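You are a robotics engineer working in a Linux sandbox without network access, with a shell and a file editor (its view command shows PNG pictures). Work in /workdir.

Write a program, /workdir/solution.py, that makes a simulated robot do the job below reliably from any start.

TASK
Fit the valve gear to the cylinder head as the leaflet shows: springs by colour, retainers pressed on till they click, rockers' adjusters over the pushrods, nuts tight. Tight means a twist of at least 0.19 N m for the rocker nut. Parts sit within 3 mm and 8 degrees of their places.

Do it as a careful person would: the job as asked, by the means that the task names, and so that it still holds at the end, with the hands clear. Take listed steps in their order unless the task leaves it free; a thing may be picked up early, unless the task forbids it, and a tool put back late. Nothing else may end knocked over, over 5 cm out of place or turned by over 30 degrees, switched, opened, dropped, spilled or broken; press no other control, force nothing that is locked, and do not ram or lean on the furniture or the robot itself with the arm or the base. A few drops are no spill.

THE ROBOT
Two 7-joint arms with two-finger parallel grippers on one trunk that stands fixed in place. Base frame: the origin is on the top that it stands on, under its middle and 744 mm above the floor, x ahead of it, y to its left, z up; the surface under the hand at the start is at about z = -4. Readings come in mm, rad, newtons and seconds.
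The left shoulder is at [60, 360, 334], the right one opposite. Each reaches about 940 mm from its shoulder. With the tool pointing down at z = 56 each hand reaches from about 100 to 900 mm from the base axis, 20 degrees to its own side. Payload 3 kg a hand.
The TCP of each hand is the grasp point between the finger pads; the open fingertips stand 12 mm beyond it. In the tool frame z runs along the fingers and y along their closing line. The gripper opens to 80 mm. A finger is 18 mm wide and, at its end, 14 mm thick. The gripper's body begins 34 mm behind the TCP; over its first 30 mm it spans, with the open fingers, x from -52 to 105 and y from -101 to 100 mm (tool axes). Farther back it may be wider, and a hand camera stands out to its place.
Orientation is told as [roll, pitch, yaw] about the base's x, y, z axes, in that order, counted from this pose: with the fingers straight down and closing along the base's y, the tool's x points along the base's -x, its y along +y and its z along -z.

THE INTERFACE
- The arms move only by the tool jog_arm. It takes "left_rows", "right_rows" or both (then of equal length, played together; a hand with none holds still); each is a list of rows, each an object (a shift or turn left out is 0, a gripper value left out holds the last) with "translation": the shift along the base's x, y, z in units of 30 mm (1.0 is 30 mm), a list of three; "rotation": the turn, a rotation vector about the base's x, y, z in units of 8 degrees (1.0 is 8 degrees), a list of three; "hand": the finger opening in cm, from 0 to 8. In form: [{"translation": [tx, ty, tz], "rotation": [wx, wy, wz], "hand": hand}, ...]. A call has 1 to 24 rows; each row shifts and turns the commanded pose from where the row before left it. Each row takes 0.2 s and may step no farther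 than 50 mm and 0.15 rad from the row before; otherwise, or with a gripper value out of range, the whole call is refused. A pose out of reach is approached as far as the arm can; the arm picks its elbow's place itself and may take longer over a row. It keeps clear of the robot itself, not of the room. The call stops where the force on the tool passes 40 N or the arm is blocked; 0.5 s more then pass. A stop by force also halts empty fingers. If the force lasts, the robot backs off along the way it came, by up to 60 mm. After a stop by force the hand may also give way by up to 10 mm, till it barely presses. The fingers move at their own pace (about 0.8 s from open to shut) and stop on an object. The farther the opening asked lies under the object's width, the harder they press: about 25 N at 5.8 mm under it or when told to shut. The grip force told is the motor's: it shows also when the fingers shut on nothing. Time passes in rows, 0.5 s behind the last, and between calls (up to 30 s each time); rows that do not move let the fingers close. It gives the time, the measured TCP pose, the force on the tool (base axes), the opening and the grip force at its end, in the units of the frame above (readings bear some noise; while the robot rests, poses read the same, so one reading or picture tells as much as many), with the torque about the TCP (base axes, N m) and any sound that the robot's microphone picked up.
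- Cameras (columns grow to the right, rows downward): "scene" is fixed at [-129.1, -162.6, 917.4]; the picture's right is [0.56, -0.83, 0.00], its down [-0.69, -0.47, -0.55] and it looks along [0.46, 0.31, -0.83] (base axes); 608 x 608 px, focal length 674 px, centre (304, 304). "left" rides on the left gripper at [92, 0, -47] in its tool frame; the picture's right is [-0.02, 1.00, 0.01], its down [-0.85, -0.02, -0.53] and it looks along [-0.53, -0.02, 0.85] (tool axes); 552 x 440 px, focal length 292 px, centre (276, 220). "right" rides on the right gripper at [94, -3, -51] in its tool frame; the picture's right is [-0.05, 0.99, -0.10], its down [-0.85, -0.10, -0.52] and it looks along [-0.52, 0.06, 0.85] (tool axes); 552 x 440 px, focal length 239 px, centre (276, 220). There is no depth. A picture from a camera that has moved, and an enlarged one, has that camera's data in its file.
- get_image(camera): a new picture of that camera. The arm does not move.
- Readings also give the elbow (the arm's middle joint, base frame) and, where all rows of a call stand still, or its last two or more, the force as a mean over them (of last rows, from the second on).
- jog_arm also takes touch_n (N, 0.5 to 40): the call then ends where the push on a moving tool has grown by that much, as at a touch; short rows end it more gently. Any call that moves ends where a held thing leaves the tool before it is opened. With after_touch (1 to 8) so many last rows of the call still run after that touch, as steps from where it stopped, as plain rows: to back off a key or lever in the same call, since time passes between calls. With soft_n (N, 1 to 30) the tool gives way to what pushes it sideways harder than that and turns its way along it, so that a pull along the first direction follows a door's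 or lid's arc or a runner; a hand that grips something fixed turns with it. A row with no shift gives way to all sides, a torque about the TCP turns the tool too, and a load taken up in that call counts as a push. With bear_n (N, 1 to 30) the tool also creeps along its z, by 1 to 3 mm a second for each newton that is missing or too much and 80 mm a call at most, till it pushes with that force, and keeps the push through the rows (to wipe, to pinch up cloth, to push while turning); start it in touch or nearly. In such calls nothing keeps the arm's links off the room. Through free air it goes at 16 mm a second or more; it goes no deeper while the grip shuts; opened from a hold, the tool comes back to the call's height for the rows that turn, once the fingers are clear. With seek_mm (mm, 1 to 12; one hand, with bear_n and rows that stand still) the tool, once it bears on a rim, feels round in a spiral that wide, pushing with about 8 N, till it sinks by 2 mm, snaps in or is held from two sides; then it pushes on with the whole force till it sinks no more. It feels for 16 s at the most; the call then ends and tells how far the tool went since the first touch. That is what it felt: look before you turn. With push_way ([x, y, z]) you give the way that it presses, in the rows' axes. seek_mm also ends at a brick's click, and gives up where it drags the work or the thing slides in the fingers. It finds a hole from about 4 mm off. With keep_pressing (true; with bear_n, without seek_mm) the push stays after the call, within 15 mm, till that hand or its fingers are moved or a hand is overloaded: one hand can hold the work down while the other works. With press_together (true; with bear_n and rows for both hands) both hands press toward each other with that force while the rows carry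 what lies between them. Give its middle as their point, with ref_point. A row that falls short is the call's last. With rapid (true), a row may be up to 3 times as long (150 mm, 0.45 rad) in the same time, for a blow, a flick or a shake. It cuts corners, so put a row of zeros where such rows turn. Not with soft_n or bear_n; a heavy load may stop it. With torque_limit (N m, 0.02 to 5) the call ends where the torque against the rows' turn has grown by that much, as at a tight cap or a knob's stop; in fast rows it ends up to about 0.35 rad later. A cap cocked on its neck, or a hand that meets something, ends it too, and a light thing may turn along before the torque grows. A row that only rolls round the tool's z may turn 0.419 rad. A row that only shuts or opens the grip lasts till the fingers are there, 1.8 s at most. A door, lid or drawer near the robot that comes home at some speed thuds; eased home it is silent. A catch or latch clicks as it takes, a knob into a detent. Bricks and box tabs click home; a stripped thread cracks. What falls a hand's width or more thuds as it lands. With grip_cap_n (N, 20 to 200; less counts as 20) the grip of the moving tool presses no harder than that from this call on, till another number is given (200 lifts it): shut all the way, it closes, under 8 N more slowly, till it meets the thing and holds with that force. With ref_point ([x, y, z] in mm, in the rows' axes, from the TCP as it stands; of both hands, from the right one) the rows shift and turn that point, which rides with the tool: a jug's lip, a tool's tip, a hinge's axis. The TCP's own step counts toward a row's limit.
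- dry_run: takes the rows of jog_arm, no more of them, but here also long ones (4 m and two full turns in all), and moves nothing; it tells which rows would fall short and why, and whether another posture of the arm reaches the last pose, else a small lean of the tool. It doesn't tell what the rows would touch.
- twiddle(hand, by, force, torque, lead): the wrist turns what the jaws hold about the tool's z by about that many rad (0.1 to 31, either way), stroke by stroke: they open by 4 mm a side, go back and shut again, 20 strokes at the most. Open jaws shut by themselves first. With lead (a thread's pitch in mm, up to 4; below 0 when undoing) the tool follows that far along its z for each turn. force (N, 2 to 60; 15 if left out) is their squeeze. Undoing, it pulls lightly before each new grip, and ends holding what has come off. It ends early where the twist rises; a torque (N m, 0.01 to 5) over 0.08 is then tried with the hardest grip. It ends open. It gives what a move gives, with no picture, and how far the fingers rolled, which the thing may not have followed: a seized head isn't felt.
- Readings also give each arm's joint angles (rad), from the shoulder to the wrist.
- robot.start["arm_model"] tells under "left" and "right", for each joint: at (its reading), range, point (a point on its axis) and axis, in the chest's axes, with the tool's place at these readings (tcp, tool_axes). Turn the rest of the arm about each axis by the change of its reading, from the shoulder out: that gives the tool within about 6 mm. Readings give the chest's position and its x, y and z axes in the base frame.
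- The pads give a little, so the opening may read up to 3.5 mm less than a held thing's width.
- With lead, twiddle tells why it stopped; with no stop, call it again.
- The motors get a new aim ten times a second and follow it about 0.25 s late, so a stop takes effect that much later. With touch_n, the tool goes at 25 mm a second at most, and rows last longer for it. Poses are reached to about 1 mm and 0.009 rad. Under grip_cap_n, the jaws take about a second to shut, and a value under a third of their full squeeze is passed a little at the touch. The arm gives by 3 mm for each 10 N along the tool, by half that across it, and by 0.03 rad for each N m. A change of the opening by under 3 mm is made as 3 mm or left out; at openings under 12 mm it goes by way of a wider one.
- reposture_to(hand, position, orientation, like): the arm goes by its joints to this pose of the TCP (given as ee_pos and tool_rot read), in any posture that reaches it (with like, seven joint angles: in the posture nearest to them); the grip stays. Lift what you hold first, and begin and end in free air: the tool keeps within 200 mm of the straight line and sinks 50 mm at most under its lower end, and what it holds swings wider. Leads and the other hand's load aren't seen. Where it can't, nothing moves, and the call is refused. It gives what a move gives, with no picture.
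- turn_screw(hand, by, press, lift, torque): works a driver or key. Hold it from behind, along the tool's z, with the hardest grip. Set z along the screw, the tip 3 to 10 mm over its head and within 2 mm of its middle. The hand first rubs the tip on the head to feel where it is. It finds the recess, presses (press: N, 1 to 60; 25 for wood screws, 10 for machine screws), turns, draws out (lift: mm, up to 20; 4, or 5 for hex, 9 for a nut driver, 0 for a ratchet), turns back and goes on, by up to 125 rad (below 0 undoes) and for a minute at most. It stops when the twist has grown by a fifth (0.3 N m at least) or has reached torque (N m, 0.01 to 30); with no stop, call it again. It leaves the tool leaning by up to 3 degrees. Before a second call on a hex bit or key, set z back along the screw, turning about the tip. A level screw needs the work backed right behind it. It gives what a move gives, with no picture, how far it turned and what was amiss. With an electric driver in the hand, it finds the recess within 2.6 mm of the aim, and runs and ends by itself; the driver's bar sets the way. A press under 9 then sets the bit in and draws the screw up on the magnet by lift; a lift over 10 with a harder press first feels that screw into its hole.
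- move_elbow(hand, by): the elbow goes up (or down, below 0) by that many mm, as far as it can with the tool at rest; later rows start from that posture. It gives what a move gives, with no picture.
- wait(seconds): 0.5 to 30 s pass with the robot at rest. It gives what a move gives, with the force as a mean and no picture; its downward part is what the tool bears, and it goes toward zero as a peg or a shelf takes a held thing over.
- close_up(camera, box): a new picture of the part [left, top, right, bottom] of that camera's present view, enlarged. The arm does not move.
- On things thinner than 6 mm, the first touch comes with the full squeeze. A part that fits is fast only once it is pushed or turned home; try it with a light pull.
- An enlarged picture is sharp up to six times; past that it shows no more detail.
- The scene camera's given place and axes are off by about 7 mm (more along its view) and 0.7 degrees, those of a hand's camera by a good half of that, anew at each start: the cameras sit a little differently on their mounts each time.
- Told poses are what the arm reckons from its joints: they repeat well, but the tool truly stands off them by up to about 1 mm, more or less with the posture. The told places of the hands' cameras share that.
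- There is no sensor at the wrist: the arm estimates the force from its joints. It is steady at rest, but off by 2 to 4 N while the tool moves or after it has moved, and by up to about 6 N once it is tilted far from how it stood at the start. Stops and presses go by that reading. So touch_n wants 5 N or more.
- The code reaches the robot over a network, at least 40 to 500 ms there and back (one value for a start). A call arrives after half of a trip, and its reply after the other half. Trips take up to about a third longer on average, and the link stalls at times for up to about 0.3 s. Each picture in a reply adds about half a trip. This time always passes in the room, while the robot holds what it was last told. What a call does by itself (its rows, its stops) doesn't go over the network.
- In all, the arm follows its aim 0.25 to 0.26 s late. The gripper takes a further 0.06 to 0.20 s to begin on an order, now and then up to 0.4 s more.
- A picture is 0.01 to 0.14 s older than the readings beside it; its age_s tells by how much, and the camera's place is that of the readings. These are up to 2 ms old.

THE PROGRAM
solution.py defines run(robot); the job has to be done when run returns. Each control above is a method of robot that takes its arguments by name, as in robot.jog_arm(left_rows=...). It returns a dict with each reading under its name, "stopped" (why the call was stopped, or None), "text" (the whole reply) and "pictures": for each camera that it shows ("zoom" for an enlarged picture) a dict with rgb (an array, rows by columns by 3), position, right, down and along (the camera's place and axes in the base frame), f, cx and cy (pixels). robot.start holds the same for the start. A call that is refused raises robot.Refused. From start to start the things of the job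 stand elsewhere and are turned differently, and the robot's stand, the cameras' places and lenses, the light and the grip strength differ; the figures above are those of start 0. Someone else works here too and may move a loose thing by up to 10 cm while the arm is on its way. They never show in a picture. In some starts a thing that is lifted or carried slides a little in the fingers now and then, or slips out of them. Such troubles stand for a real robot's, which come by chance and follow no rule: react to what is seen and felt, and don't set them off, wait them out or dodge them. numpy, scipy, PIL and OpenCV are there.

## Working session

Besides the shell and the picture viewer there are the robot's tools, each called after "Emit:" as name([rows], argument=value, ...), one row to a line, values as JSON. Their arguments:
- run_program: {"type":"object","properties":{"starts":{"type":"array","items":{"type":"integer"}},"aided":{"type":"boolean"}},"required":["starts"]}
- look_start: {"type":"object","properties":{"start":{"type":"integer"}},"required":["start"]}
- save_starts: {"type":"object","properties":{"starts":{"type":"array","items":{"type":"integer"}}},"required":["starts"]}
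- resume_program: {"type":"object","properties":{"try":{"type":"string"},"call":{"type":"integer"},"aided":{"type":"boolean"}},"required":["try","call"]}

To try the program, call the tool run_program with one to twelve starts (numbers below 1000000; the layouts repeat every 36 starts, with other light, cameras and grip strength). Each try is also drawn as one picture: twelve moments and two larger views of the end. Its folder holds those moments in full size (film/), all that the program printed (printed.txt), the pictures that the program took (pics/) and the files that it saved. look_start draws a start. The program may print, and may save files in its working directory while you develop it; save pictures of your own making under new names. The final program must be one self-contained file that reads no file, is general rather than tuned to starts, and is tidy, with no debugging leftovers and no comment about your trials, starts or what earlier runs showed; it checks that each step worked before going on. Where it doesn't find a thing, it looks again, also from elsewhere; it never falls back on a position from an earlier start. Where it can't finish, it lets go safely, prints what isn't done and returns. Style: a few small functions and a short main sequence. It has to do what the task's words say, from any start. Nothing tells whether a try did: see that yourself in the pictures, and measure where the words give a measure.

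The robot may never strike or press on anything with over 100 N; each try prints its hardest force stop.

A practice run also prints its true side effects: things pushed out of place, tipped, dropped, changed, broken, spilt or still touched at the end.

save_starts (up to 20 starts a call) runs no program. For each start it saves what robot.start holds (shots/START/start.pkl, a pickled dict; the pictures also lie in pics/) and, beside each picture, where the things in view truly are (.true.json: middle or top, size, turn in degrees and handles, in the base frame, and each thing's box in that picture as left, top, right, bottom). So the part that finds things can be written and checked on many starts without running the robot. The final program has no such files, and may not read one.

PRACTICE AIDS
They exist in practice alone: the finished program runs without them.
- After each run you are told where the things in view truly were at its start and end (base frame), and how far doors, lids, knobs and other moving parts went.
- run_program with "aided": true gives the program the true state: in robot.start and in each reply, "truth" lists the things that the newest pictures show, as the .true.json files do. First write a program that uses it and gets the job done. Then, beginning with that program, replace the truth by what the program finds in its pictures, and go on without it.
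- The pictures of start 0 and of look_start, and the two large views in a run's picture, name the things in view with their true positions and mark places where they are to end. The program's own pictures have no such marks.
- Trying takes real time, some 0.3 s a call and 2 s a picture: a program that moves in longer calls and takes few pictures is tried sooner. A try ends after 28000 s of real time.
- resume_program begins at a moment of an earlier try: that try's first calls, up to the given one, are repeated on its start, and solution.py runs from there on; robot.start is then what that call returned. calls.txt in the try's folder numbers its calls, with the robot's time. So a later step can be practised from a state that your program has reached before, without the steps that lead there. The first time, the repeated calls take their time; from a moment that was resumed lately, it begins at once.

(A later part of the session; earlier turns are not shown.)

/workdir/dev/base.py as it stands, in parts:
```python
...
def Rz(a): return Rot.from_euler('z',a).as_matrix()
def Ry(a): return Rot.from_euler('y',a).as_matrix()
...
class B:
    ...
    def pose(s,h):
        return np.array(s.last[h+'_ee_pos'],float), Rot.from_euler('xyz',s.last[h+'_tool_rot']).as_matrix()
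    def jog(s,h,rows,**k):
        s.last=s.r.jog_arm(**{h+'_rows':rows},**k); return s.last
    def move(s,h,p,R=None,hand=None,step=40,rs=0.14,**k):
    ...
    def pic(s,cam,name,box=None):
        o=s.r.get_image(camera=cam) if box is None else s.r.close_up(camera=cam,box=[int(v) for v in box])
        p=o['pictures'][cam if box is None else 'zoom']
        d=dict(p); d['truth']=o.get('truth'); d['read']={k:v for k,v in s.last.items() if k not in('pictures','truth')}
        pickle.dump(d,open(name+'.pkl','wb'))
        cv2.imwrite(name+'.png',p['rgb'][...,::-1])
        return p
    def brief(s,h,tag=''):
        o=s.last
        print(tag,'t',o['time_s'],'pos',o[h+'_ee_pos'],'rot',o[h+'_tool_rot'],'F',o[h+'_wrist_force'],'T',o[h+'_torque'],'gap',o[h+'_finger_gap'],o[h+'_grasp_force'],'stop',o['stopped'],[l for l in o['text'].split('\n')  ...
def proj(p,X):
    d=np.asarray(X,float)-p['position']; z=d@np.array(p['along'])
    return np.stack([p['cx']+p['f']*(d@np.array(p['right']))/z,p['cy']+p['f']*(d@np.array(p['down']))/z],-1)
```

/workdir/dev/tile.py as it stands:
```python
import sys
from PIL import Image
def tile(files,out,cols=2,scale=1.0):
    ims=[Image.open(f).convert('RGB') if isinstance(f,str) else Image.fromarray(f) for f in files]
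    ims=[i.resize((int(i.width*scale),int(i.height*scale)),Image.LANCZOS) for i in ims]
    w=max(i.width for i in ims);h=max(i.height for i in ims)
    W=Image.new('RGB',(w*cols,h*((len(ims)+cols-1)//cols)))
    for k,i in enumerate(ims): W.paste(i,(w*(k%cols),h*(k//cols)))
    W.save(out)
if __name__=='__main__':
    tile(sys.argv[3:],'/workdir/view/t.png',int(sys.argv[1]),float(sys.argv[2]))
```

Emit:
run_program(starts=[0], aided=true)

```text
start 0: the program ran to its end; ended at 67 s after 55 calls; force stops 0; side effects: none; picture: runs/005_start0/film.png
truly, at the start (base frame, mm): cylinder head middle [304.0, 198.0, 62.0], turned -93.0 degrees; red valve spring middle [343.0, 437.0, 23.0], turned 136.0 degrees; pushrod middle [428.0, 375.0, 44.0], turned -155.0 degrees; rocker arm middle [433.0, 14.0, 18.0], turned -5.0 degrees; blue valve spring middle [345.0, 577.0, 23.0], turned 102.0 degrees; pushrod middle [421.0, 421.0, 44.0], turned -40.0 degrees; rocker arm middle [288.0, -111.0, 18.0], turned 70.0 degrees; blue valve spring middle [356.0, 405.0, 23.0], turned 26.0 degrees; pushrod middle [413.0, 467.0, 44.0], turned 107.0 degrees; rocker arm middle [198.0, 44.0, 18.0], turned -38.0 degrees; red valve spring middle [367.0, 471.0, 23.0], turned -150.0 degrees; pushrod middle [406.0, 513.0, 44.0], turned 33.0 degrees; rocker arm middle [412.0, -168.0, 18.0], turned -144.0 degrees; spring retainer middle [344.0, 631.0, 0.0], turned -122.0 degrees; rocker nut middle [255.0, 49.0, 16.0], turned -142.0 degrees; spring retainer middle [288.0, 494.0, 12.0], turned -97.0 degrees
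truly, at the end (base frame, mm): cylinder head middle [304.0, 198.0, 62.0], turned -93.0 degrees; red valve spring middle [343.0, 437.0, 23.0], turned 136.0 degrees; pushrod middle [428.0, 375.0, 44.0], turned -155.0 degrees; rocker arm middle [433.0, 14.0, 18.0], turned -5.0 degrees; blue valve spring middle [345.0, 577.0, 23.0], turned 102.0 degrees; pushrod middle [421.0, 421.0, 44.0], turned -40.0 degrees; rocker arm middle [288.0, -111.0, 18.0], turned 70.0 degrees; blue valve spring middle [356.0, 405.0, 23.0], turned 26.0 degrees; pushrod middle [413.0, 467.0, 44.0], turned 107.0 degrees; rocker arm middle [198.0, 44.0, 18.0], turned -38.0 degrees; red valve spring middle [367.0, 471.0, 23.0], turned -150.0 degrees; pushrod middle [406.0, 513.0, 44.0], turned 33.0 degrees; rocker arm middle [412.0, -168.0, 18.0], turned -144.0 degrees; rocker nut middle [255.0, 49.0, 16.0], turned -142.0 degrees; rocker nut middle [262.0, 3.0, 16.0], turned 47.0 degrees; spring retainer middle [316.0, 400.0, 12.0], turned 2.0 degrees
3 pos [301.7, 324.5, 192.9] rot [-0.073, 0.143, 0.614] F [2.8, -3.2, 0.1] T [0.39, 0.19, -0.07] gap 80.2 0.1 stop None ["left joints allow a turn about the tool's z of: [3.491, 0.0]"]
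+.3 t 45.4 pos [301.6, 324.4, 192.8] rot [-0.073, 0.145, 0.614] F [2.6, -2.7, 0.0] T [0.43, 0.23, -0.04] gap 80.2 0.1 stop None ["left joints allow a turn about the tool's z of: [3.491, 0.0]"]
+.3 t 46.4 pos [302.7, 325.0, 192.9] rot [-0.073, 0.143, 0.614] F [3.0, -2.5, 0.2] T [0.44, 0.31, -0.05] gap 80.2 0.0 stop None ["left joints allow a turn about the tool's z of: [3.491, 0.0]"]
+.3 t 47.4 pos [302.6, 325.0, 192.8] rot [-0.073, 0.143, 0.614] F [3.0, -2.6, 0.3] T [0.44, 0.31, -0.03] gap 80.2 0.0 stop None ["left joints allow a turn about the tool's z of: [3.491, 0.0]"]
+.3 t 48.5 pos [302.6, 325.0, 192.8] rot [-0.073, 0.143, 0.614] F [3.0, -2.6, 0.3] T [0.45, 0.29, -0.06] gap 80.2 0.0 stop None ["left joints allow a turn about the tool's z of: [3.491, 0.0]"]
+.3 t 49.5 pos [302.6, 325.0, 192.8] rot [-0.073, 0.143, 0.614] F [3.0, -2.5, 0.3] T [0.44, 0.28, -0.05] gap 80.2 0.0 stop None ["left joints allow a turn about the tool's z of: [3.491, 0.0]"]
-.3 t 50.5 pos [302.6, 325.0, 192.8] rot [-0.073, 0.143, 0.614] F [2.9, -2.5, 0.2] T [0.45, 0.3, -0.03] gap 80.2 0.0 stop None ["left joints allow a turn about the tool's z of: [3.491, 0.0]"]
-.3 t 51.5 pos [302.6, 325.0, 192.8] rot [-0.073, 0.143, 0.614] F [3.0, -2.5, 0.2] T [0.43, 0.3, -0.04] gap 80.2 0.0 stop None ["left joints allow a turn about the tool's z of: [3.491, 0.0]"]
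-.3 t 52.6 pos [302.6, 325.0, 192.8] rot [-0.073, 0.143, 0.614] F [3.0, -2.5, 0.4] T [0.42, 0.29, -0.06] gap 80.2 0.1 stop None ["left joints allow a turn about the tool's z of: [3.491, 0.0]"]
-.3 t 53.6 pos [302.6, 325.0, 192.8] rot [-0.073, 0.143, 0.614] F [3.0, -2.4, 0.2] T [0.43, 0.27, -0.07] gap 80.2 0.1 stop None ["left joints allow a turn about the tool's z of: [3.491, 0.0]"]
-.3 t 54.6 pos [301.9, 324.6, 193.0] rot [-0.073, 0.143, 0.614] F [2.9, -1.9, 0.4] T [0.38, 0.3, -0.02] gap 80.2 0.1 stop None ["left joints allow a turn about the tool's z of: [3.491, 0.0]"]
-.3 t 55.7 pos [302.2, 324.7, 193.1] rot [-0.073, 0.143, 0.616] F [2.4, -1.4, 0.2] T [0.35, 0.19, -0.06] gap 80.2 0.0 stop None ["left joints allow a turn about the tool's z of: [3.491, 0.0]"]
 t 61.1 pos [329.9, -110.8, 327.2] rot [-0.007, -0.998, 1.576] F [0.4, 0.7, 0.4] T [-0.22, 0.04, -0.01] gap 80.2 0.0 stop None ["right joints allow a turn about the tool's z of: [4.014, -2.443]"]
```

```bash
cd /workdir/runs/005_start0; head -24 printed.txt | cut -c1-330 | sed 's/F \[.*stop//'; python3 ../../dev/tile.py 3 0.8 h[0-8].png
```

```text
[295.3 198.  174.5] t 5.1 pos [294.9, 198.5, 175.0] rot [0.002, -0.002, 0.0]  None ["left joints allow a turn about the tool's z of: [3.84, -2.269]"]
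[346. 198. 170.] t 7.2 pos [346.7, 198.2, 169.6] rot [0.004, 0.454, 0.002]  None ["left joints allow a turn about the tool's z of: [3.84, -2.443]"]
[319.2 158.9 170. ] t 10.3 pos [318.7, 158.3, 170.2] rot [-0.005, 0.447, -1.201]  None ["left joints allow a turn about the tool's z of: [3.142, -3.142]"]
[304. 212. 183.] t 12.6 pos [303.7, 212.3, 182.9] rot [-0.002, -0.005, -1.576]  None ["left joints allow a turn about the tool's z of: [2.269, -3.84]"]
[283.4 230.1 177.8] t 14.9 pos [294.1, 221.4, 180.7] rot [0.01, -0.112, -1.231]  None ['left hand out of reach, approached as far as the arm can: row 4 (row 4: joint 2, 4 at its end (1 is at the shoulder); short by 8.0 mm and 0.122 rad)', "left joints allow a turn about th
[261.9 198.  170. ] t 16.4 pos [294.2, 220.5, 180.7] rot [0.009, -0.113, -1.195]  None ['left hand out of reach, approached as far as the arm can: row 1 (row 1: joint 2, 4 at its end (1 is at the shoulder); short by 4.0 mm and 0.105 rad)', "left joints allow a turn about th
[299.3 190.7 174.5] t 20.9 pos [299.2, 189.7, 174.2] rot [0.004, -0.002, 1.009]  None ["left joints allow a turn about the tool's z of: [5.061, -1.222]"]
[304.  237.8 186.8] t 23.4 pos [303.2, 227.7, 184.1] rot [-0.023, 0.351, 1.436]  None ["left hand out of reach, approached as far as the arm can: row 6 (row 6: the arm would meet the robot's body; short by 8.0 mm and 0.122 rad)", "left joints allow a turn about the tool
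[285.2 215.2 172. ] t 24.9 pos [303.2, 227.6, 184.0] rot [-0.023, 0.349, 1.436]  None ['left hand out of reach, approached as far as the arm can: row 1 (row 1: joint 4 at its end (1 is at the shoulder); short by 4.0 mm and 0.14 rad)', "left joints allow a turn about the
[300, 400, 200] t 28.9 pos [301.7, 324.7, 192.9] rot [-0.073, 0.143, 0.614]  None ["left hand out of reach, approached as far as the arm can: row 6 (row 6: the arm would meet the robot's body; short by 15.0 mm and 0.122 rad)", "left joints allow a turn about the tool's z 
[300, 400, 200] t 29.9 pos [301.7, 324.5, 192.9] rot [-0.073, 0.143, 0.614]  None ["left hand out of reach, approached as far as the arm can: row 1 (row 1: the arm would meet the robot's body; short by 15.0 mm and 0.122 rad)", "left joints allow a turn about the tool's z of
[300, 400, 200] t 31.0 pos [301.7, 324.5, 192.9] rot [-0.073, 0.143, 0.614]  None ["left hand out of reach, approached as far as the arm can: row 1 (row 1: the arm would meet the robot's body; short by 15.0 mm and 0.122 rad)", "left joints allow a turn about the tool's z
[300, 400, 200] t 32.0 pos [301.7, 324.5, 192.9] rot [-0.073, 0.143, 0.614]  None ["left hand out of reach, approached as far as the arm can: row 1 (row 1: the arm would meet the robot's body; short by 15.0 mm and 0.122 rad)", "left joints allow a turn about the tool's z 
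[300, 400, 150] t 33.0 pos [301.7, 324.5, 192.9] rot [-0.073, 0.143, 0.614]  None ["left hand out of reach, approached as far as the arm can: row 1 (row 1: the arm would meet the robot's body; short by 17.0 mm and 0.122 rad)", "left joints allow a turn about the tool's z
[300, 400, 150] t 34.0 pos [301.7, 324.5, 192.9] rot [-0.073, 0.143, 0.614]  None ["left hand out of reach, approached as far as the arm can: row 1 (row 1: the arm would meet the robot's body; short by 17.0 mm and 0.122 rad)", "left joints allow a turn about the tool's z o
[300, 400, 150] t 35.1 pos [301.7, 324.5, 192.9] rot [-0.073, 0.143, 0.614]  None ["left hand out of reach, approached as far as the arm can: row 1 (row 1: the arm would meet the robot's body; short by 17.0 mm and 0.122 rad)", "left joints allow a turn about the tool's z 
[300, 400, 150] t 36.1 pos [301.7, 324.5, 192.9] rot [-0.073, 0.143, 0.614]  None ["left hand out of reach, approached as far as the arm can: row 1 (row 1: the arm would meet the robot's body; short by 17.0 mm and 0.122 rad)", "left joints allow a turn about the tool's z
[320, 380, 150] t 37.1 pos [301.7, 324.5, 192.9] rot [-0.073, 0.143, 0.614]  None ["left hand out of reach, approached as far as the arm can: row 1 (row 1: the arm would meet the robot's body; short by 15.0 mm and 0.122 rad)", "left joints allow a turn about the tool's z 
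[320, 380, 150] t 38.2 pos [301.7, 324.5, 192.9] rot [-0.073, 0.143, 0.614]  None ["left hand out of reach, approached as far as the arm can: row 1 (row 1: the arm would meet the robot's body; short by 15.0 mm and 0.122 rad)", "left joints allow a turn about the tool's z o
[320, 380, 150] t 39.2 pos [301.6, 324.5, 192.9] rot [-0.073, 0.143, 0.614]  None ["left hand out of reach, approached as far as the arm can: row 1 (row 1: the arm would meet the robot's body; short by 15.0 mm and 0.122 rad)", "left joints allow a turn about the tool's z 
[320, 380, 150] t 40.2 pos [301.7, 324.5, 192.9] rot [-0.073, 0.143, 0.614]  None ["left hand out of reach, approached as far as the arm can: row 1 (row 1: the arm would meet the robot's body; short by 15.0 mm and 0.122 rad)", "left joints allow a turn about the tool's z
zero t 41.3 pos [301.7, 324.5, 192.9] rot [-0.073, 0.143, 0.614]  None ["left joints allow a turn about the tool's z of: [3.491, 0.0]"]
zero t 42.3 pos [301.7, 324.5, 192.9] rot [-0.073, 0.143, 0.614]  None ["left joints allow a turn about the tool's z of: [3.491, 0.0]"]
zero t 43.3 pos [301.6, 324.5, 192.9] rot [-0.073, 0.143, 0.614]  None ["left joints allow a turn about the tool's z of: [3.491, 0.0]"]
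```

View /workdir/view/t.png

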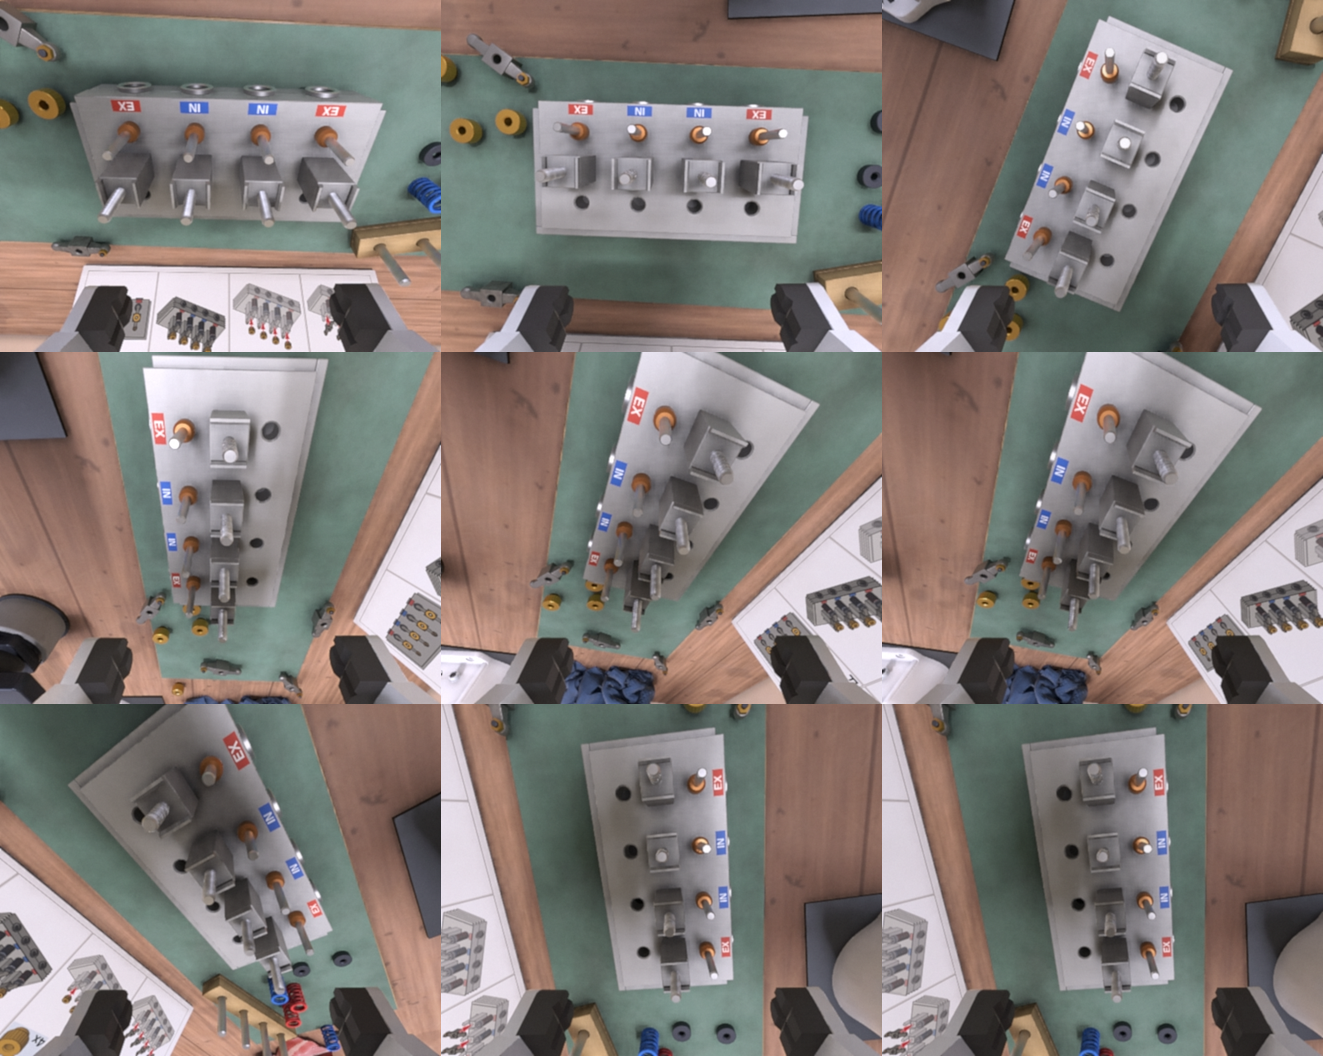

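```bash
cd /workdir; cat > dev/e3.py <<'EOF'
def run(robot):
    b=B(robot)
    b.move('right',[400,-250,300])
    b.move('left',[420,360,200],np.eye(3))
    for z in (10,130):
      for yaw,t in ((0,0),(1.57,0),(-1.57,0),(0,.3),(0,.55),(0,.8)):
        w=Rot.from_matrix(Rz(yaw)@Ry(t)).as_rotvec()
        rows=[{'translation':[0,0,(z-200)/30],'rotation':list(np.degrees(w)/8)}]+[{'translation':[-.5,0,0]}]*20
        o=robot.dry_run(left_rows=rows); print(z,yaw,t,o['text'][:420])
    print(o.keys())
    for tgt in ([400,100,200],[400,100,150],[380,80,150]):
      for k in range(4):
        b.move('left',tgt,np.eye(3)); b.brief('left',str(tgt))
    for k in range(3):
        b.jog('left',[{}]); b.brief('left','zero')
    for k in range(6):
        b.jog('left',[{'translation':[0.01,0,0]}]); b.brief('left','+.3')
    for k in range(6):
        b.jog('left',[{'translation':[-0.01,0,0]}]); b.brief('left','-.3')
    # look at the left gripper with the right camera
    b.move('left',[330,100,260],np.eye(3),hand=30)
    R=Rz(np.pi/2)@Ry(-1.0)
    cam=np.array([330,-200,292.])
    b.move('right',cam+R@np.array([92,0,-47.]),R); b.brief('right')
    p=b.pic('right','g0')
    c=proj(p,[330,100,290]); b.pic('right','g1',[c[0]-125,c[1]-100,c[0]+125,c[1]+100])
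    b.move('left',[330,100,260],Rz(-np.pi/2))
    b.pic('right','g2',[c[0]-125,c[1]-100,c[0]+125,c[1]+100])
    c=proj(p,[330,100,270]);b.pic('right','g3',[c[0]-46,c[1]-37,c[0]+46,c[1]+37])
    b.pic('left','g4',[176,280,376,440])
    print('.'*3000)
EOF
cat dev/base.py dev/e3.py > solution.py
```

```text
(no output)
```

Emit:
run_program(starts=[0], aided=true)

```text
start 0: the program ran to its end; ended at 48 s after 49 calls; force stops 0; side effects: none; picture: runs/006_start0/film.png
truly, at the start (base frame, mm): cylinder head middle [304.0, 198.0, 62.0], turned -93.0 degrees; red valve spring middle [343.0, 437.0, 23.0], turned 136.0 degrees; pushrod middle [428.0, 375.0, 44.0], turned -155.0 degrees; rocker arm middle [433.0, 14.0, 18.0], turned -5.0 degrees; blue valve spring middle [345.0, 577.0, 23.0], turned 102.0 degrees; pushrod middle [421.0, 421.0, 44.0], turned -40.0 degrees; rocker arm middle [288.0, -111.0, 18.0], turned 70.0 degrees; blue valve spring middle [356.0, 405.0, 23.0], turned 26.0 degrees; pushrod middle [413.0, 467.0, 44.0], turned 107.0 degrees; rocker arm middle [198.0, 44.0, 18.0], turned -38.0 degrees; red valve spring middle [367.0, 471.0, 23.0], turned -150.0 degrees; pushrod middle [406.0, 513.0, 44.0], turned 33.0 degrees; rocker arm middle [412.0, -168.0, 18.0], turned -144.0 degrees; spring retainer middle [344.0, 631.0, 0.0], turned -122.0 degrees; rocker nut middle [255.0, 49.0, 16.0], turned -142.0 degrees; spring retainer middle [288.0, 494.0, 12.0], turned -97.0 degrees
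truly, at the end (base frame, mm): cylinder head middle [304.0, 198.0, 62.0], turned -93.0 degrees; red valve spring middle [343.0, 437.0, 23.0], turned 136.0 degrees; pushrod middle [428.0, 375.0, 44.0], turned -155.0 degrees; rocker arm middle [433.0, 14.0, 18.0], turned -5.0 degrees; blue valve spring middle [345.0, 577.0, 23.0], turned 102.0 degrees; pushrod middle [421.0, 421.0, 44.0], turned -40.0 degrees; rocker arm middle [288.0, -111.0, 18.0], turned 70.0 degrees; blue valve spring middle [356.0, 405.0, 23.0], turned 26.0 degrees; pushrod middle [413.0, 467.0, 44.0], turned 107.0 degrees; rocker arm middle [198.0, 44.0, 18.0], turned -38.0 degrees; red valve spring middle [367.0, 471.0, 23.0], turned -150.0 degrees; pushrod middle [406.0, 513.0, 44.0], turned 33.0 degrees; rocker arm middle [412.0, -168.0, 18.0], turned -144.0 degrees; spring retainer middle [344.0, 631.0, 0.0], turned -122.0 degrees; rocker nut middle [255.0, 49.0, 16.0], turned -142.0 degrees; spring retainer middle [288.0, 494.0, 12.0], turned -97.0 degrees
...................................................................................................................................................................................................................................................................................................................................................................................................................................................................................................................................................................................................................................................................................................................................................................................................................................................................................................................................................................................................................................................................................................................................................................................................................................................................................................................................................................................................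................................................................................................................................................................................................................................................................................................................................................................................................................................................................................................................................................................................................................................................................................................................................................................................................................................................................................................................................................................................................................................................................................................................................................................................................
```

```bash
cd /workdir/runs/006_start0; head -45 printed.txt | grep -v '^\.\.\.' | sed 's/gap.*//; s/, [0-9]*, [0-9, ]* (/.. (/' | cut -c1-300; python3 ../../dev/tile.py 2 1 g[1-4].png
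```

```text
10 0 0 left hand would fall short: row 12.. (row 12: joint 4, 6 at its end (1 is at the shoulder); short by 17.0 mm and 0.0 rad; no clear posture reaches the last pose from here)
10 1.57 0 left hand would fall short: row 12.. (row 12: the arm would meet the robot's body; short by 8.0 mm and 0.0 rad; no clear posture reaches the last pose from here)
10 -1.57 0 left hand would fall short: row 12.. (row 12: the arm would meet the robot's body; short by 11.0 mm and 0.0 rad; no clear posture reaches the last pose from here)
10 0 0.3 left hand would fall short: row 13.. (row 13: the arm would meet the robot's body; short by 11.0 mm and 0.0 rad; no clear posture reaches the last pose from here)
10 0 0.55 left hand would fall short: row 15.. (row 15: the arm would meet the robot's body; short by 9.0 mm and 0.0 rad; no clear posture reaches the last pose from here)
10 0 0.8 left hand would fall short: row 17.. (row 17: the arm would meet the robot's body; short by 14.0 mm and 0.0 rad; no clear posture reaches the last pose from here)
130 0 0 left hand would fall short: row 8.. (row 8: the arm would meet the robot's body; short by 9.0 mm and 0.0 rad; no clear posture reaches the last pose from here)
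130 1.57 0 left hand would fall short: row 8.. (row 8: the arm would meet the robot's body; short by 9.0 mm and 0.0 rad; no clear posture reaches the last pose from here)
130 -1.57 0 left hand would fall short: row 8.. (row 8: the arm would meet the robot's body; short by 9.0 mm and 0.0 rad; no clear posture reaches the last pose from here)
130 0 0.3 left hand would fall short: row 12.. (row 12: the arm would meet the robot's body; short by 11.0 mm and 0.0 rad; no clear posture reaches the last pose from here)
130 0 0.55 left hand would fall short: row 15.. (row 15: the arm would meet the robot's body; short by 5.0 mm and 0.0 rad; no clear posture reaches the last pose from here)
130 0 0.8 left hand would fall short: row 18.. (row 18: the arm would meet the robot's body; short by 7.0 mm and 0.0 rad; no clear posture reaches the last pose from here)
dict_keys(['stopped', 'text', 'left hand would fall short', 'truth', 'pictures'])
[400, 100, 200] t 10.3 pos [400.1, 100.0, 200.8] rot [0.002, 0.0, -0.002] F [1.9, 0.3, 0.6] T [0.05, 0.22, 0.07] 
[400, 100, 200] t 11.3 pos [400.4, 100.3, 199.6] rot [0.0, 0.0, -0.002] F [1.9, 0.6, 0.9] T [0.01, 0.23, 0.05] 
[400, 100, 200] t 12.4 pos [399.6, 99.9, 199.7] rot [-0.007, -0.003, 0.005] F [3.2, 1.1, 0.9] T [-0.03, 0.37, 0.05] 
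[400, 100, 200] t 13.4 pos [400.0, 100.2, 200.7] rot [0.002, 0.002, -0.003] F [2.7, 1.0, 0.1] T [0.06, 0.32, 0.06] 
[400, 100, 150] t 14.6 pos [399.6, 99.6, 150.0] rot [0.002, 0.002, -0.003] F [0.5, -1.2, 1.5] T [0.23, -0.03, 0.1] 
[400, 100, 150] t 15.7 pos [400.4, 100.2, 149.9] rot [0.002, 0.002, 0.005] F [0.2, -0.9, 0.4] T [0.24, -0.09, 0.14] 
[400, 100, 150] t 16.6 pos [400.5, 100.2, 150.0] rot [-0.005, -0.004, 0.007] F [0.1, -1.0, 0.3] T [0.24, -0.14, 0.09] 
[400, 100, 150] t 17.7 pos [399.9, 100.2, 149.7] rot [0.002, 0.002, -0.003] F [1.6, -1.7, 0.9] T [0.33, 0.02, 0.06] 
[380, 80, 150] t 18.7 pos [379.6, 80.4, 149.9] rot [0.002, 0.0, -0.001] F [1.7, -0.2, 0.4] T [0.13, 0.13, -0.09] 
[380, 80, 150] t 19.7 pos [380.5, 79.5, 149.8] rot [-0.005, -0.003, -0.003] F [1.4, -0.7, -0.1] T [0.19, 0.1, -0.05] 
[380, 80, 150] t 20.7 pos [379.9, 80.4, 149.8] rot [0.001, 0.002, -0.002] F [1.5, -0.2, 0.3] T [0.1, 0.17, -0.02] 
[380, 80, 150] t 21.7 pos [380.0, 80.3, 150.7] rot [0.001, 0.002, -0.002] F [1.0, -0.1, 0.0] T [0.02, 0.1, -0.03] 
zero t 22.8 pos [380.0, 80.3, 150.6] rot [0.001, 0.002, -0.002] F [1.2, 0.0, 0.0] T [0.01, 0.11, -0.02] 
zero t 23.8 pos [380.0, 80.3, 150.6] rot [0.001, 0.002, -0.002] F [0.9, -0.1, 0.1] T [0.02, 0.09, -0.03] 
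zero t 24.8 pos [380.0, 80.3, 150.6] rot [0.001, 0.002, -0.002] F [1.1, -0.1, -0.1] T [0.02, 0.11, -0.03] 
+.3 t 25.8 pos [380.6, 79.4, 150.8] rot [0.001, 0.002, -0.002] F [1.5, 0.0, 0.0] T [0.02, 0.21, -0.07] 
+.3 t 26.9 pos [380.6, 79.4, 150.8] rot [0.001, 0.002, -0.002] F [1.4, 0.0, -0.1] T [0.01, 0.2, -0.08] 
+.3 t 28.0 pos [380.6, 79.4, 150.8] rot [0.001, 0.002, -0.002] F [1.3, 0.1, 0.0] T [-0.01, 0.18, -0.05] 
+.3 t 29.0 pos [381.4, 80.0, 150.7] rot [0.001, 0.002, -0.002] F [1.4, -0.6, -0.5] T [0.02, 0.22, -0.07] 
+.3 t 30.0 pos [381.4, 80.0, 150.7] rot [0.001, 0.002, -0.002] F [1.3, -0.5, -0.8] T [0.0, 0.23, -0.04] 
+.3 t 31.0 pos [381.4, 80.0, 150.7] rot [0.001, 0.002, -0.002] F [1.3, -0.4, -0.6] T [0.01, 0.22, -0.03] 
-.3 t 32.0 pos [381.4, 80.0, 150.7] rot [0.001, 0.002, -0.002] F [1.4, -0.5, -0.7] T [0.02, 0.24, -0.05] 
-.3 t 33.0 pos [381.3, 80.0, 150.7] rot [0.001, 0.002, -0.002] F [1.3, -0.4, -0.6] T [-0.01, 0.23, -0.03] 
-.3 t 34.1 pos [381.4, 80.0, 150.7] rot [0.001, 0.002, -0.002] F [1.5, -0.5, -0.5] T [0.01, 0.26, -0.04] 
-.3 t 35.1 pos [380.5, 79.4, 150.8] rot [0.001, 0.002, -0.002] F [1.8, 0.2, -0.3] T [-0.02, 0.24, -0.02] 
-.3 t 36.2 pos [380.5, 79.4, 150.8] rot [0.001, 0.002, -0.002] F [1.8, 0.3, -0.4] T [-0.02, 0.23, -0.03] 
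-.3 t 37.2 pos [380.5, 79.4, 150.8] rot [0.001, 0.002, -0.002] F [2.0, 0.1, -0.3] T [0.0, 0.23, -0.03] 
 t 42.2 pos [330.2, -110.7, 344.0] rot [-0.002, -1.003, 1.573] F [1.0, 0.1, 1.5] T [-0.1, 0.03, 0.15] 
```

View /workdir/view/t.png

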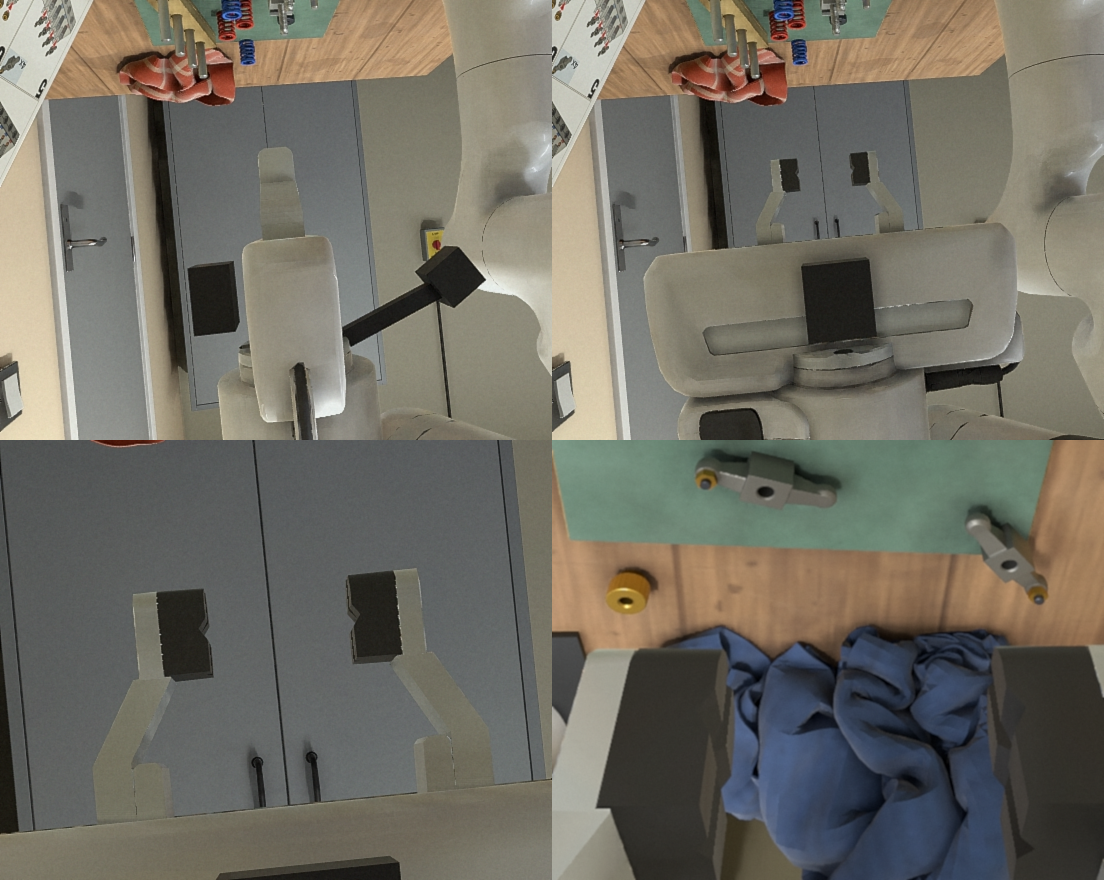

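```bash
cd /workdir; cat > dev/m1.py <<'EOF'
import sys; sys.path.insert(0,'/workdir/dev')
from base import *
from tile import tile
def ortho(p,O,U,V,w,h,res):
    g=np.stack(np.meshgrid((np.arange(w)-w/2)*res,(np.arange(h)-h/2)*res),-1)
    X=O+g[...,:1]*U+g[...,1:]*V
    m=proj(p,X).astype(np.float32)
    im=cv2.remap(p['rgb'],m[...,0],m[...,1],cv2.INTER_CUBIC).copy()
    for k in range(-200,201,10):
        x=int(w/2+k/res);y=int(h/2+k/res)
        cv2.line(im,(x,0),(x,8 if k%50 else 16),(255,255,0)); cv2.line(im,(0,y),(8 if k%50 else 16,y),(255,255,0))
    return im
if __name__=='__main__':
    s=.931
    R=Rz(np.radians(-93))*s
    P=[pickle.load(open(f'runs/005_start0/h{i}.pkl','rb')) for i in (1,3,0,7)]
    tile([ortho(p,np.array([304,198,50.]),R[:,0],-R[:,1],800,480,1/3) for p in P],'view/t.png',2)
EOF
python3 dev/m1.py
```

```text
(no output)
```

View /workdir/view/t.png

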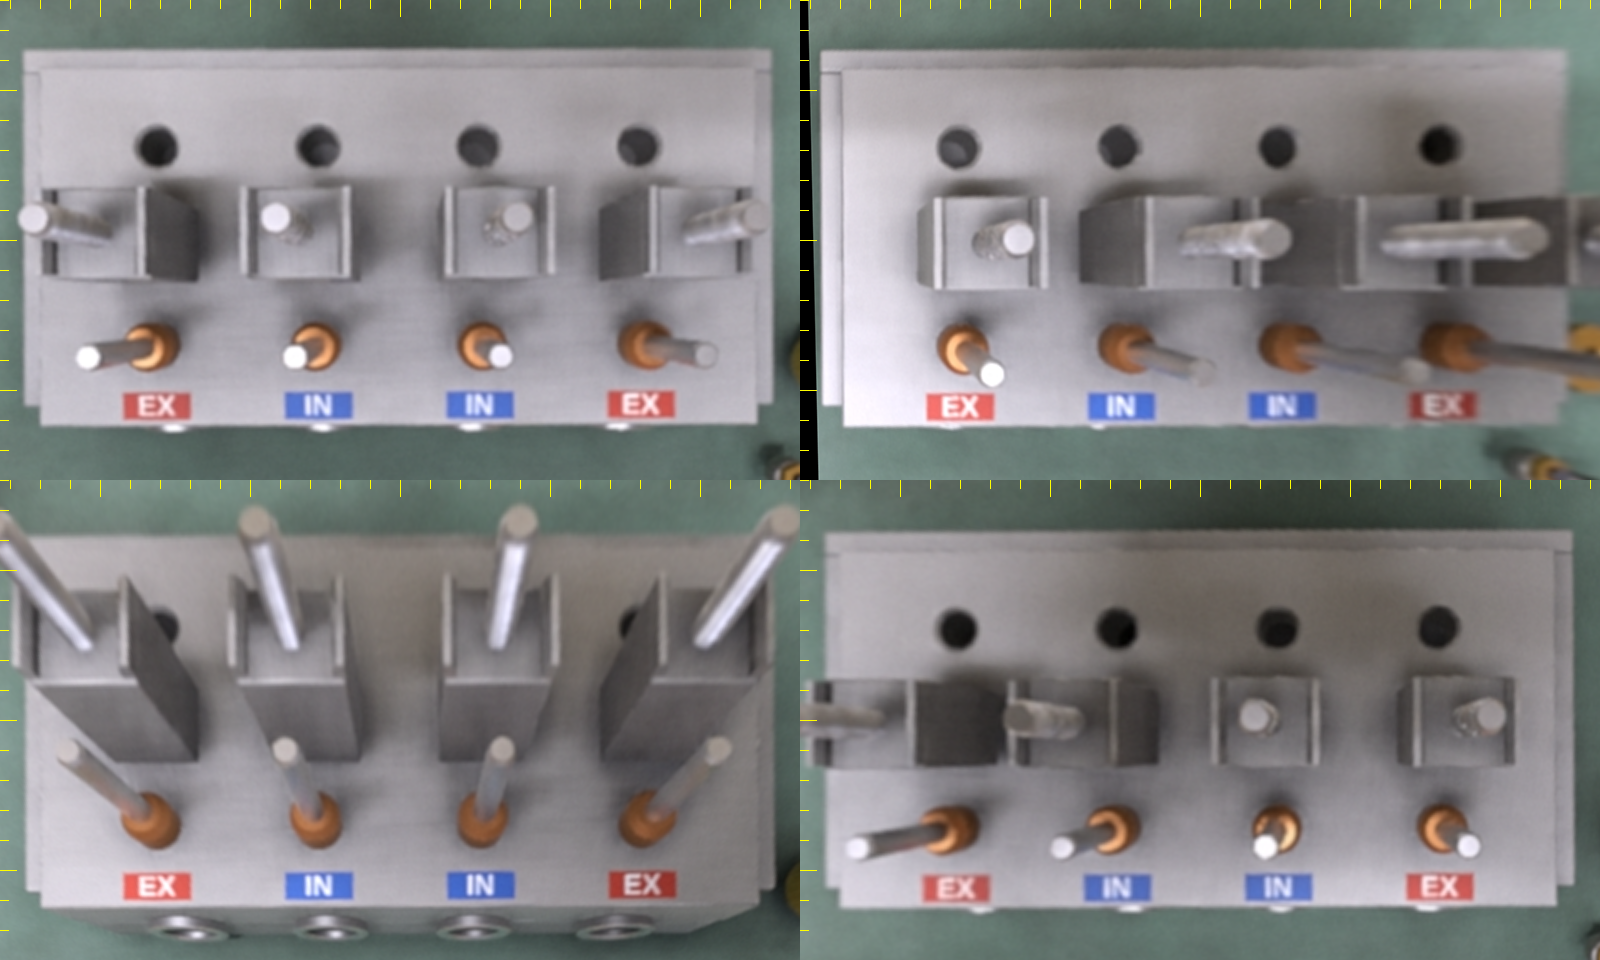

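```bash
cd /workdir; cat > dev/core.py <<'EOF'
import cv2
import numpy as np
from scipy.spatial import ConvexHull
from scipy.spatial.transform import Rotation

def frame(place=(0, 0, 0), turn=(0, 0, 0), scale=1.0):
    T = np.eye(4)
    T[:3, :3] = cv2.Rodrigues(np.array(turn, float))[0] * scale
    T[:3, 3] = place
    return T

def apply(T, points):
    return np.asarray(points, float) @ T[:3, :3].T + T[:3, 3]

inv = np.linalg.inv

def box(x0, x1, y0, y1, z0, z1):
    return np.array([(x, y, z) for x in (x0, x1) for y in (y0, y1) for z in (z0, z1)], float)

def lathe(x, y, *profile):
    a = np.arange(20) * np.pi / 10
    return np.vstack([np.c_[x + 1.01 * r * np.cos(a), y + 1.01 * r * np.sin(a), z + 0 * a] for r, z in profile])

def rod(x, y, r, z0, z1):
    return lathe(x, y, (r, z0), (r, z1))

class Shape:
    def __init__(self, solids, spacing=2.5):
        self.solids=solids
        self.planes, rows = [], []
        self.src=[]
        for si,corners in enumerate(solids):
            hull = ConvexHull(corners)
            self.planes.append(np.unique(hull.equations.round(5), axis=0))
            normals = hull.equations[:, :3]
            for i, k in np.ndindex(hull.neighbors.shape):
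                j = hull.neighbors[i, k]
                ia,ib=np.delete(hull.simplices[i], k)
                a, b = corners[ia],corners[ib]
                length = np.linalg.norm(b - a)
                if i < j and normals[i] @ normals[j] < 0.9999 and length > 0.5:
                    n = int(np.ceil(length / spacing))
                    for t in (np.arange(n) + 0.5) / n:
                        rows.append((a + t * (b - a), (b - a) / length, normals[i], normals[j]))
                        self.src.append((si,ia,ib,t,length/n))
        self.points, self.tangents, self.left, self.right = np.array(rows).transpose(1, 0, 2)
        self.length=np.array([s[4] for s in self.src])
        self.sharp = (self.left * self.right).sum(1) < 0.8

    def hides(self, eye, points):
        hidden = np.zeros(len(points), bool)
        rays = points - eye
        end = 1 - 0.6 / np.linalg.norm(rays, axis=1)
        for planes in self.planes:
            slope = rays @ planes[:, :3].T + 1e-9
            t = -(planes[:, :3] @ eye + planes[:, 3]) / slope
            enter, leave = np.where(slope < 0, t, 0).max(1), np.where(slope > 0, t, 2).min(1)
            hidden |= (enter < leave-1e-4) & (enter < end)
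        return hidden

    def edges(self, eye):
        rays = eye - self.points
        a, b = (rays * self.left).sum(1) > 0, (rays * self.right).sum(1) > 0
        index = np.flatnonzero((a != b) | (self.sharp & a & b))
        return index[~self.hides(eye, self.points[index])]

def fingers(gap):
    g=gap/2
    out=[]
    for s in (-1,1):
        out.append(box(-10.5,10.5,s*(g-1),s*(g+15.5),-8,13.5))
        out.append(np.vstack([box(-11,11,s*(g+7),s*(g+16),-6,-7),box(-12,12,s*(g+9),s*(g+26),-24,-35)]))
    return Shape(out,50)

class View:
    def __init__(self,p,hand=None):
        self.rgb=p['rgb']; self.f=p['f']; self.c=np.array([p['cx'],p['cy']])-0.5
        self.T=np.eye(4); self.T[:3]=np.c_[p['right'],p['down'],p['along'],p['position']]
        u,_,vt=np.linalg.svd(self.T[:3,:3]); self.T[:3,:3]=u@vt
        self.tone=cv2.GaussianBlur(np.log(p['rgb'].astype(np.float32)+25),(0,0),0.7)
        self.screens=[]
        if hand:
            r=p['read']; self.tool=frame(r[hand+'_ee_pos']); self.tool[:3,:3]=Rotation.from_euler('xyz',r[hand+'_tool_rot']).as_matrix()@np.diag([-1.,1,-1])
            self.screens=[(fingers(r[hand+'_finger_gap']),inv(self.T)@self.tool)]
    def pixel(self,X):
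        return self.c+self.f*X[...,:2]/np.maximum(X[...,2:],1)
    def sample(self,px):
        px=px.astype(np.float32)
        return cv2.remap(self.tone,px[...,0],px[...,1],cv2.INTER_LINEAR,borderMode=cv2.BORDER_REPLICATE)
    def outline(self,shape,T):
        index=shape.edges(inv(T)[:3,3])
        X=apply(T,shape.points[index]); px=self.pixel(X)
        keep=(px>2).all(1)&(px<np.array(self.rgb.shape[1::-1])-3).all(1)
        for sh,S in self.screens:
            keep&=~sh.hides(inv(S)[:3,3],apply(inv(S),X))
        index,px=index[keep],px[keep]
        t=self.pixel(apply(T,shape.points[index]+shape.tangents[index]*0.1))-px
        n=t[:,::-1]*(1,-1)/(np.linalg.norm(t,axis=1,keepdims=True)+1e-9)
        return index,px,n
    def match(self,shape,T,reach):
        index,px,n=self.outline(shape,T)
        if len(index)==0: return index,px,n,np.zeros(0)
        step=max(0.5,reach/12)
        o=np.arange(-reach-2*step,reach+2.01*step,step)
        line=px[:,None]+o[:,None]*n[:,None]
        t=(n[:,::-1]*(1,-1))[:,None]
        prof=sum(self.sample(line+k*t) for k in (-1.5,0,1.5))/3
        g=np.linalg.norm(prof[:,2:]-prof[:,:-2],axis=2)/(2*step)
        a,m,b=g[:,:-2],g[:,1:-1],g[:,2:]
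        o=o[2:-2]
        sc=np.where((m>=a)&(m>b),m/(m+0.1),0)*np.exp(-(o/reach)**2)
        k=np.arange(len(px)),sc.argmax(1)
        shift=o[k[1]]+step*np.clip(0.5*(b[k]-a[k])/(2*m[k]-a[k]-b[k]+1e-9),-1,1)
        w=(sc[k]>0)*m[k]**2/(m[k]**2+0.06**2)
        return index,px+shift[:,None]*n,n,w
EOF
cat > dev/dims.py <<'EOF'
import sys,pickle; sys.path.insert(0,'/workdir/dev')
from core import *
from tile import tile
def fitdims(make,d0,x0,place,views,radii,fixed=(),xs=None,verbose=True,spacing=2.5,dprior=.3):
    keys=[k for k in d0 if k not in fixed]; d=dict(d0); x=np.array(x0,float)
    xs=np.ones(len(x)) if xs is None else np.array(xs,float)
    for reach in radii:
        sh=Shape(make(d),spacing); Ts=place(x)
        M=[v.match(sh,T,reach) for v,T in zip(views,Ts)]
        off=np.cumsum([0]+[len(s) for s in sh.solids]); src=np.array(sh.src)
        ia=(off[src[:,0].astype(int)]+src[:,1]).astype(int); ib=(off[src[:,0].astype(int)]+src[:,2]).astype(int); t=src[:,3:4]
        def res(z):
            dd=dict(d); dd.update({k:d[k]+z[i] for i,k in enumerate(keys)})
            V=np.vstack(make(dd)); P=V[ia]*(1-t)+V[ib]*t
            return np.concatenate([((v.pixel(apply(T,P[m[0]]))-m[1])*m[2]).sum(1) for v,T,m in zip(views,place(x+z[len(keys):]*xs),M)])
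        n=len(keys)+len(x); r=res(np.zeros(n)); J=np.array([(res(e*.01)-r)/.01 for e in np.eye(n)]).T
        w0=np.concatenate([m[3]*np.sqrt(sh.length[m[0]]/spacing) for m in M]); z=np.zeros(n)
        for it in range(6):
            w=w0/(1+((r+J@z)/max(.5,reach/5))**2)
            z=-np.linalg.solve(J.T@(J*w[:,None])+np.diag([dprior*reach**2]*len(keys)+[1e-2]*len(x)),J.T@(w*r))
        for i,k in enumerate(keys): d[k]+=z[i]
        x+=z[len(keys):]*xs
    if verbose: print('med res',np.median(np.abs(r[w0>.5])).round(3),{k:round(float(v),2) for k,v in d.items()})
    return d,x
def draw(v,sh,T,k=2,crop=True,pad=15):
    im=cv2.resize(v.rgb,None,fx=k,fy=k,interpolation=cv2.INTER_CUBIC)
    _,px,_=v.outline(sh,T)
    for p in px: cv2.circle(im,tuple(((p+.5)*k-.5).round().astype(int)),0 if k<3 else 1,(255,0,255),-1)
    if crop and len(px):
        a=np.maximum(px.min(0)-pad,0)*k; b=(px.max(0)+pad)*k
        im=im[int(a[1]):int(b[1]),int(a[0]):int(b[0])]
    return im
def head(d):
    S=[box(-d['L'],d['L'],-d['W0'],d['W1'],-d['H'],0),box(-d['fL'],d['fL'],-d['f0'],d['f1'],-d['fz']-2.5,-d['fz'])]
    for i in range(4):
        x=(i-1.5)*d['pitch']; a=d['pw'];b=d['pd']
        S+=[box(x-a,x+a,-b,b,0,d['ph']),box(x-a,x-d['li'],-b,b,d['ph'],d['lh']),box(x+d['li'],x+a,-b,b,d['ph'],d['lh']),
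            rod(x,0,d['sr'],d['ph'],d['sh']),rod(x,-d['vy'],d['vr'],5,d['vh']),lathe(x,-d['vy'],(d['or'],0),(d['or'],d['oh']),(d['or2'],d['oh2'])),
            rod(x,d['hy'],d['hr'],-.1,.02),box(x-d['lw'],x+d['lw'],-d['l0'],-d['l1'],-.1,d['lz'])]
    return S
if __name__=='__main__':
    d=dict(L=117,W0=60,W1=57,H=46,fL=123,f0=53,f1=63,fz=3,pitch=53,pw=13.5,pd=12,ph=38,li=11,lh=43,sr=3.8,sh=70,vy=33,vr=3,vh=42,oh=6,or2=5,oh2=9,hy=32,hr=7,lw=11,l0=58,l1=49,lz=.1,**{'or':7.5})
    V=[View(pickle.load(open(f'runs/005_start0/h{i}.pkl','rb')),'left') for i in (0,1,2,3,4,6,7)]+[View(pickle.load(open(f'runs/004_start0/{n}.pkl','rb')),'left') for n in ('l1z','l2','l3')]
    def place(x):
        H=frame(x[:3],(0,0,x[3]),.931); C=frame(x[4:7],x[7:10])
        return [inv(v.T@C)@H for v in V]
    x=[302,198,51,np.radians(-93),0,0,0,0,0,0]; xs=[1,1,1,.01,1,1,1,.005,.005,.005]
    _,x=fitdims(head,d,x,place,V,[12,8,6,4],fixed=list(d),xs=xs,verbose=False); print(x.round(4))
    d,x=fitdims(head,d,x,place,V,[10,8,8,6,6,4,4,3,3,2,2,2,2],fixed=['lz'],xs=xs,dprior=.1); print(x.round(4))
    pickle.dump((d,x),open('dev/head.pkl','wb'))
    sh=Shape(head(d),1)
    tile([draw(V[i],sh,place(x)[i]) for i in (0,1,7,8)],'view/t.png',2,.8)
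EOF
time python3 dev/dims.py
```

```text
[ 3.025858e+02  1.983879e+02  5.073650e+01 -1.631600e+00  1.708200e+00
 -1.063900e+00  3.772700e+00 -1.000000e-04 -1.120000e-02  9.400000e-03]
med res 0.412 {'L': 115.58, 'W0': 58.22, 'W1': 63.49, 'H': 34.71, 'fL': 122.92, 'f0': 52.0, 'f1': 64.74, 'fz': 2.98, 'pitch': 52.03, 'pw': 13.5, 'pd': 11.72, 'ph': 39.01, 'li': 13.51, 'lh': 43.83, 'sr': 3.97, 'sh': 69.1, 'vy': 32.12, 'vr': 3.33, 'vh': 45.1, 'oh': 8.64, 'or2': 5.9, 'oh2': 11.35, 'hy': 31.7, 'hr': 6.12, 'lw': 10.62, 'l0': 55.92, 'l1': 47.28, 'lz': 0.1, 'or': 7.37}
[ 3.021287e+02  1.983511e+02  4.944170e+01 -1.627100e+00  5.493000e-01
 -1.417900e+00  6.433100e+00 -2.000000e-03 -4.800000e-03  6.400000e-03]
real	0m5.865s
user	0m7.639s
sys	0m0.116s
```

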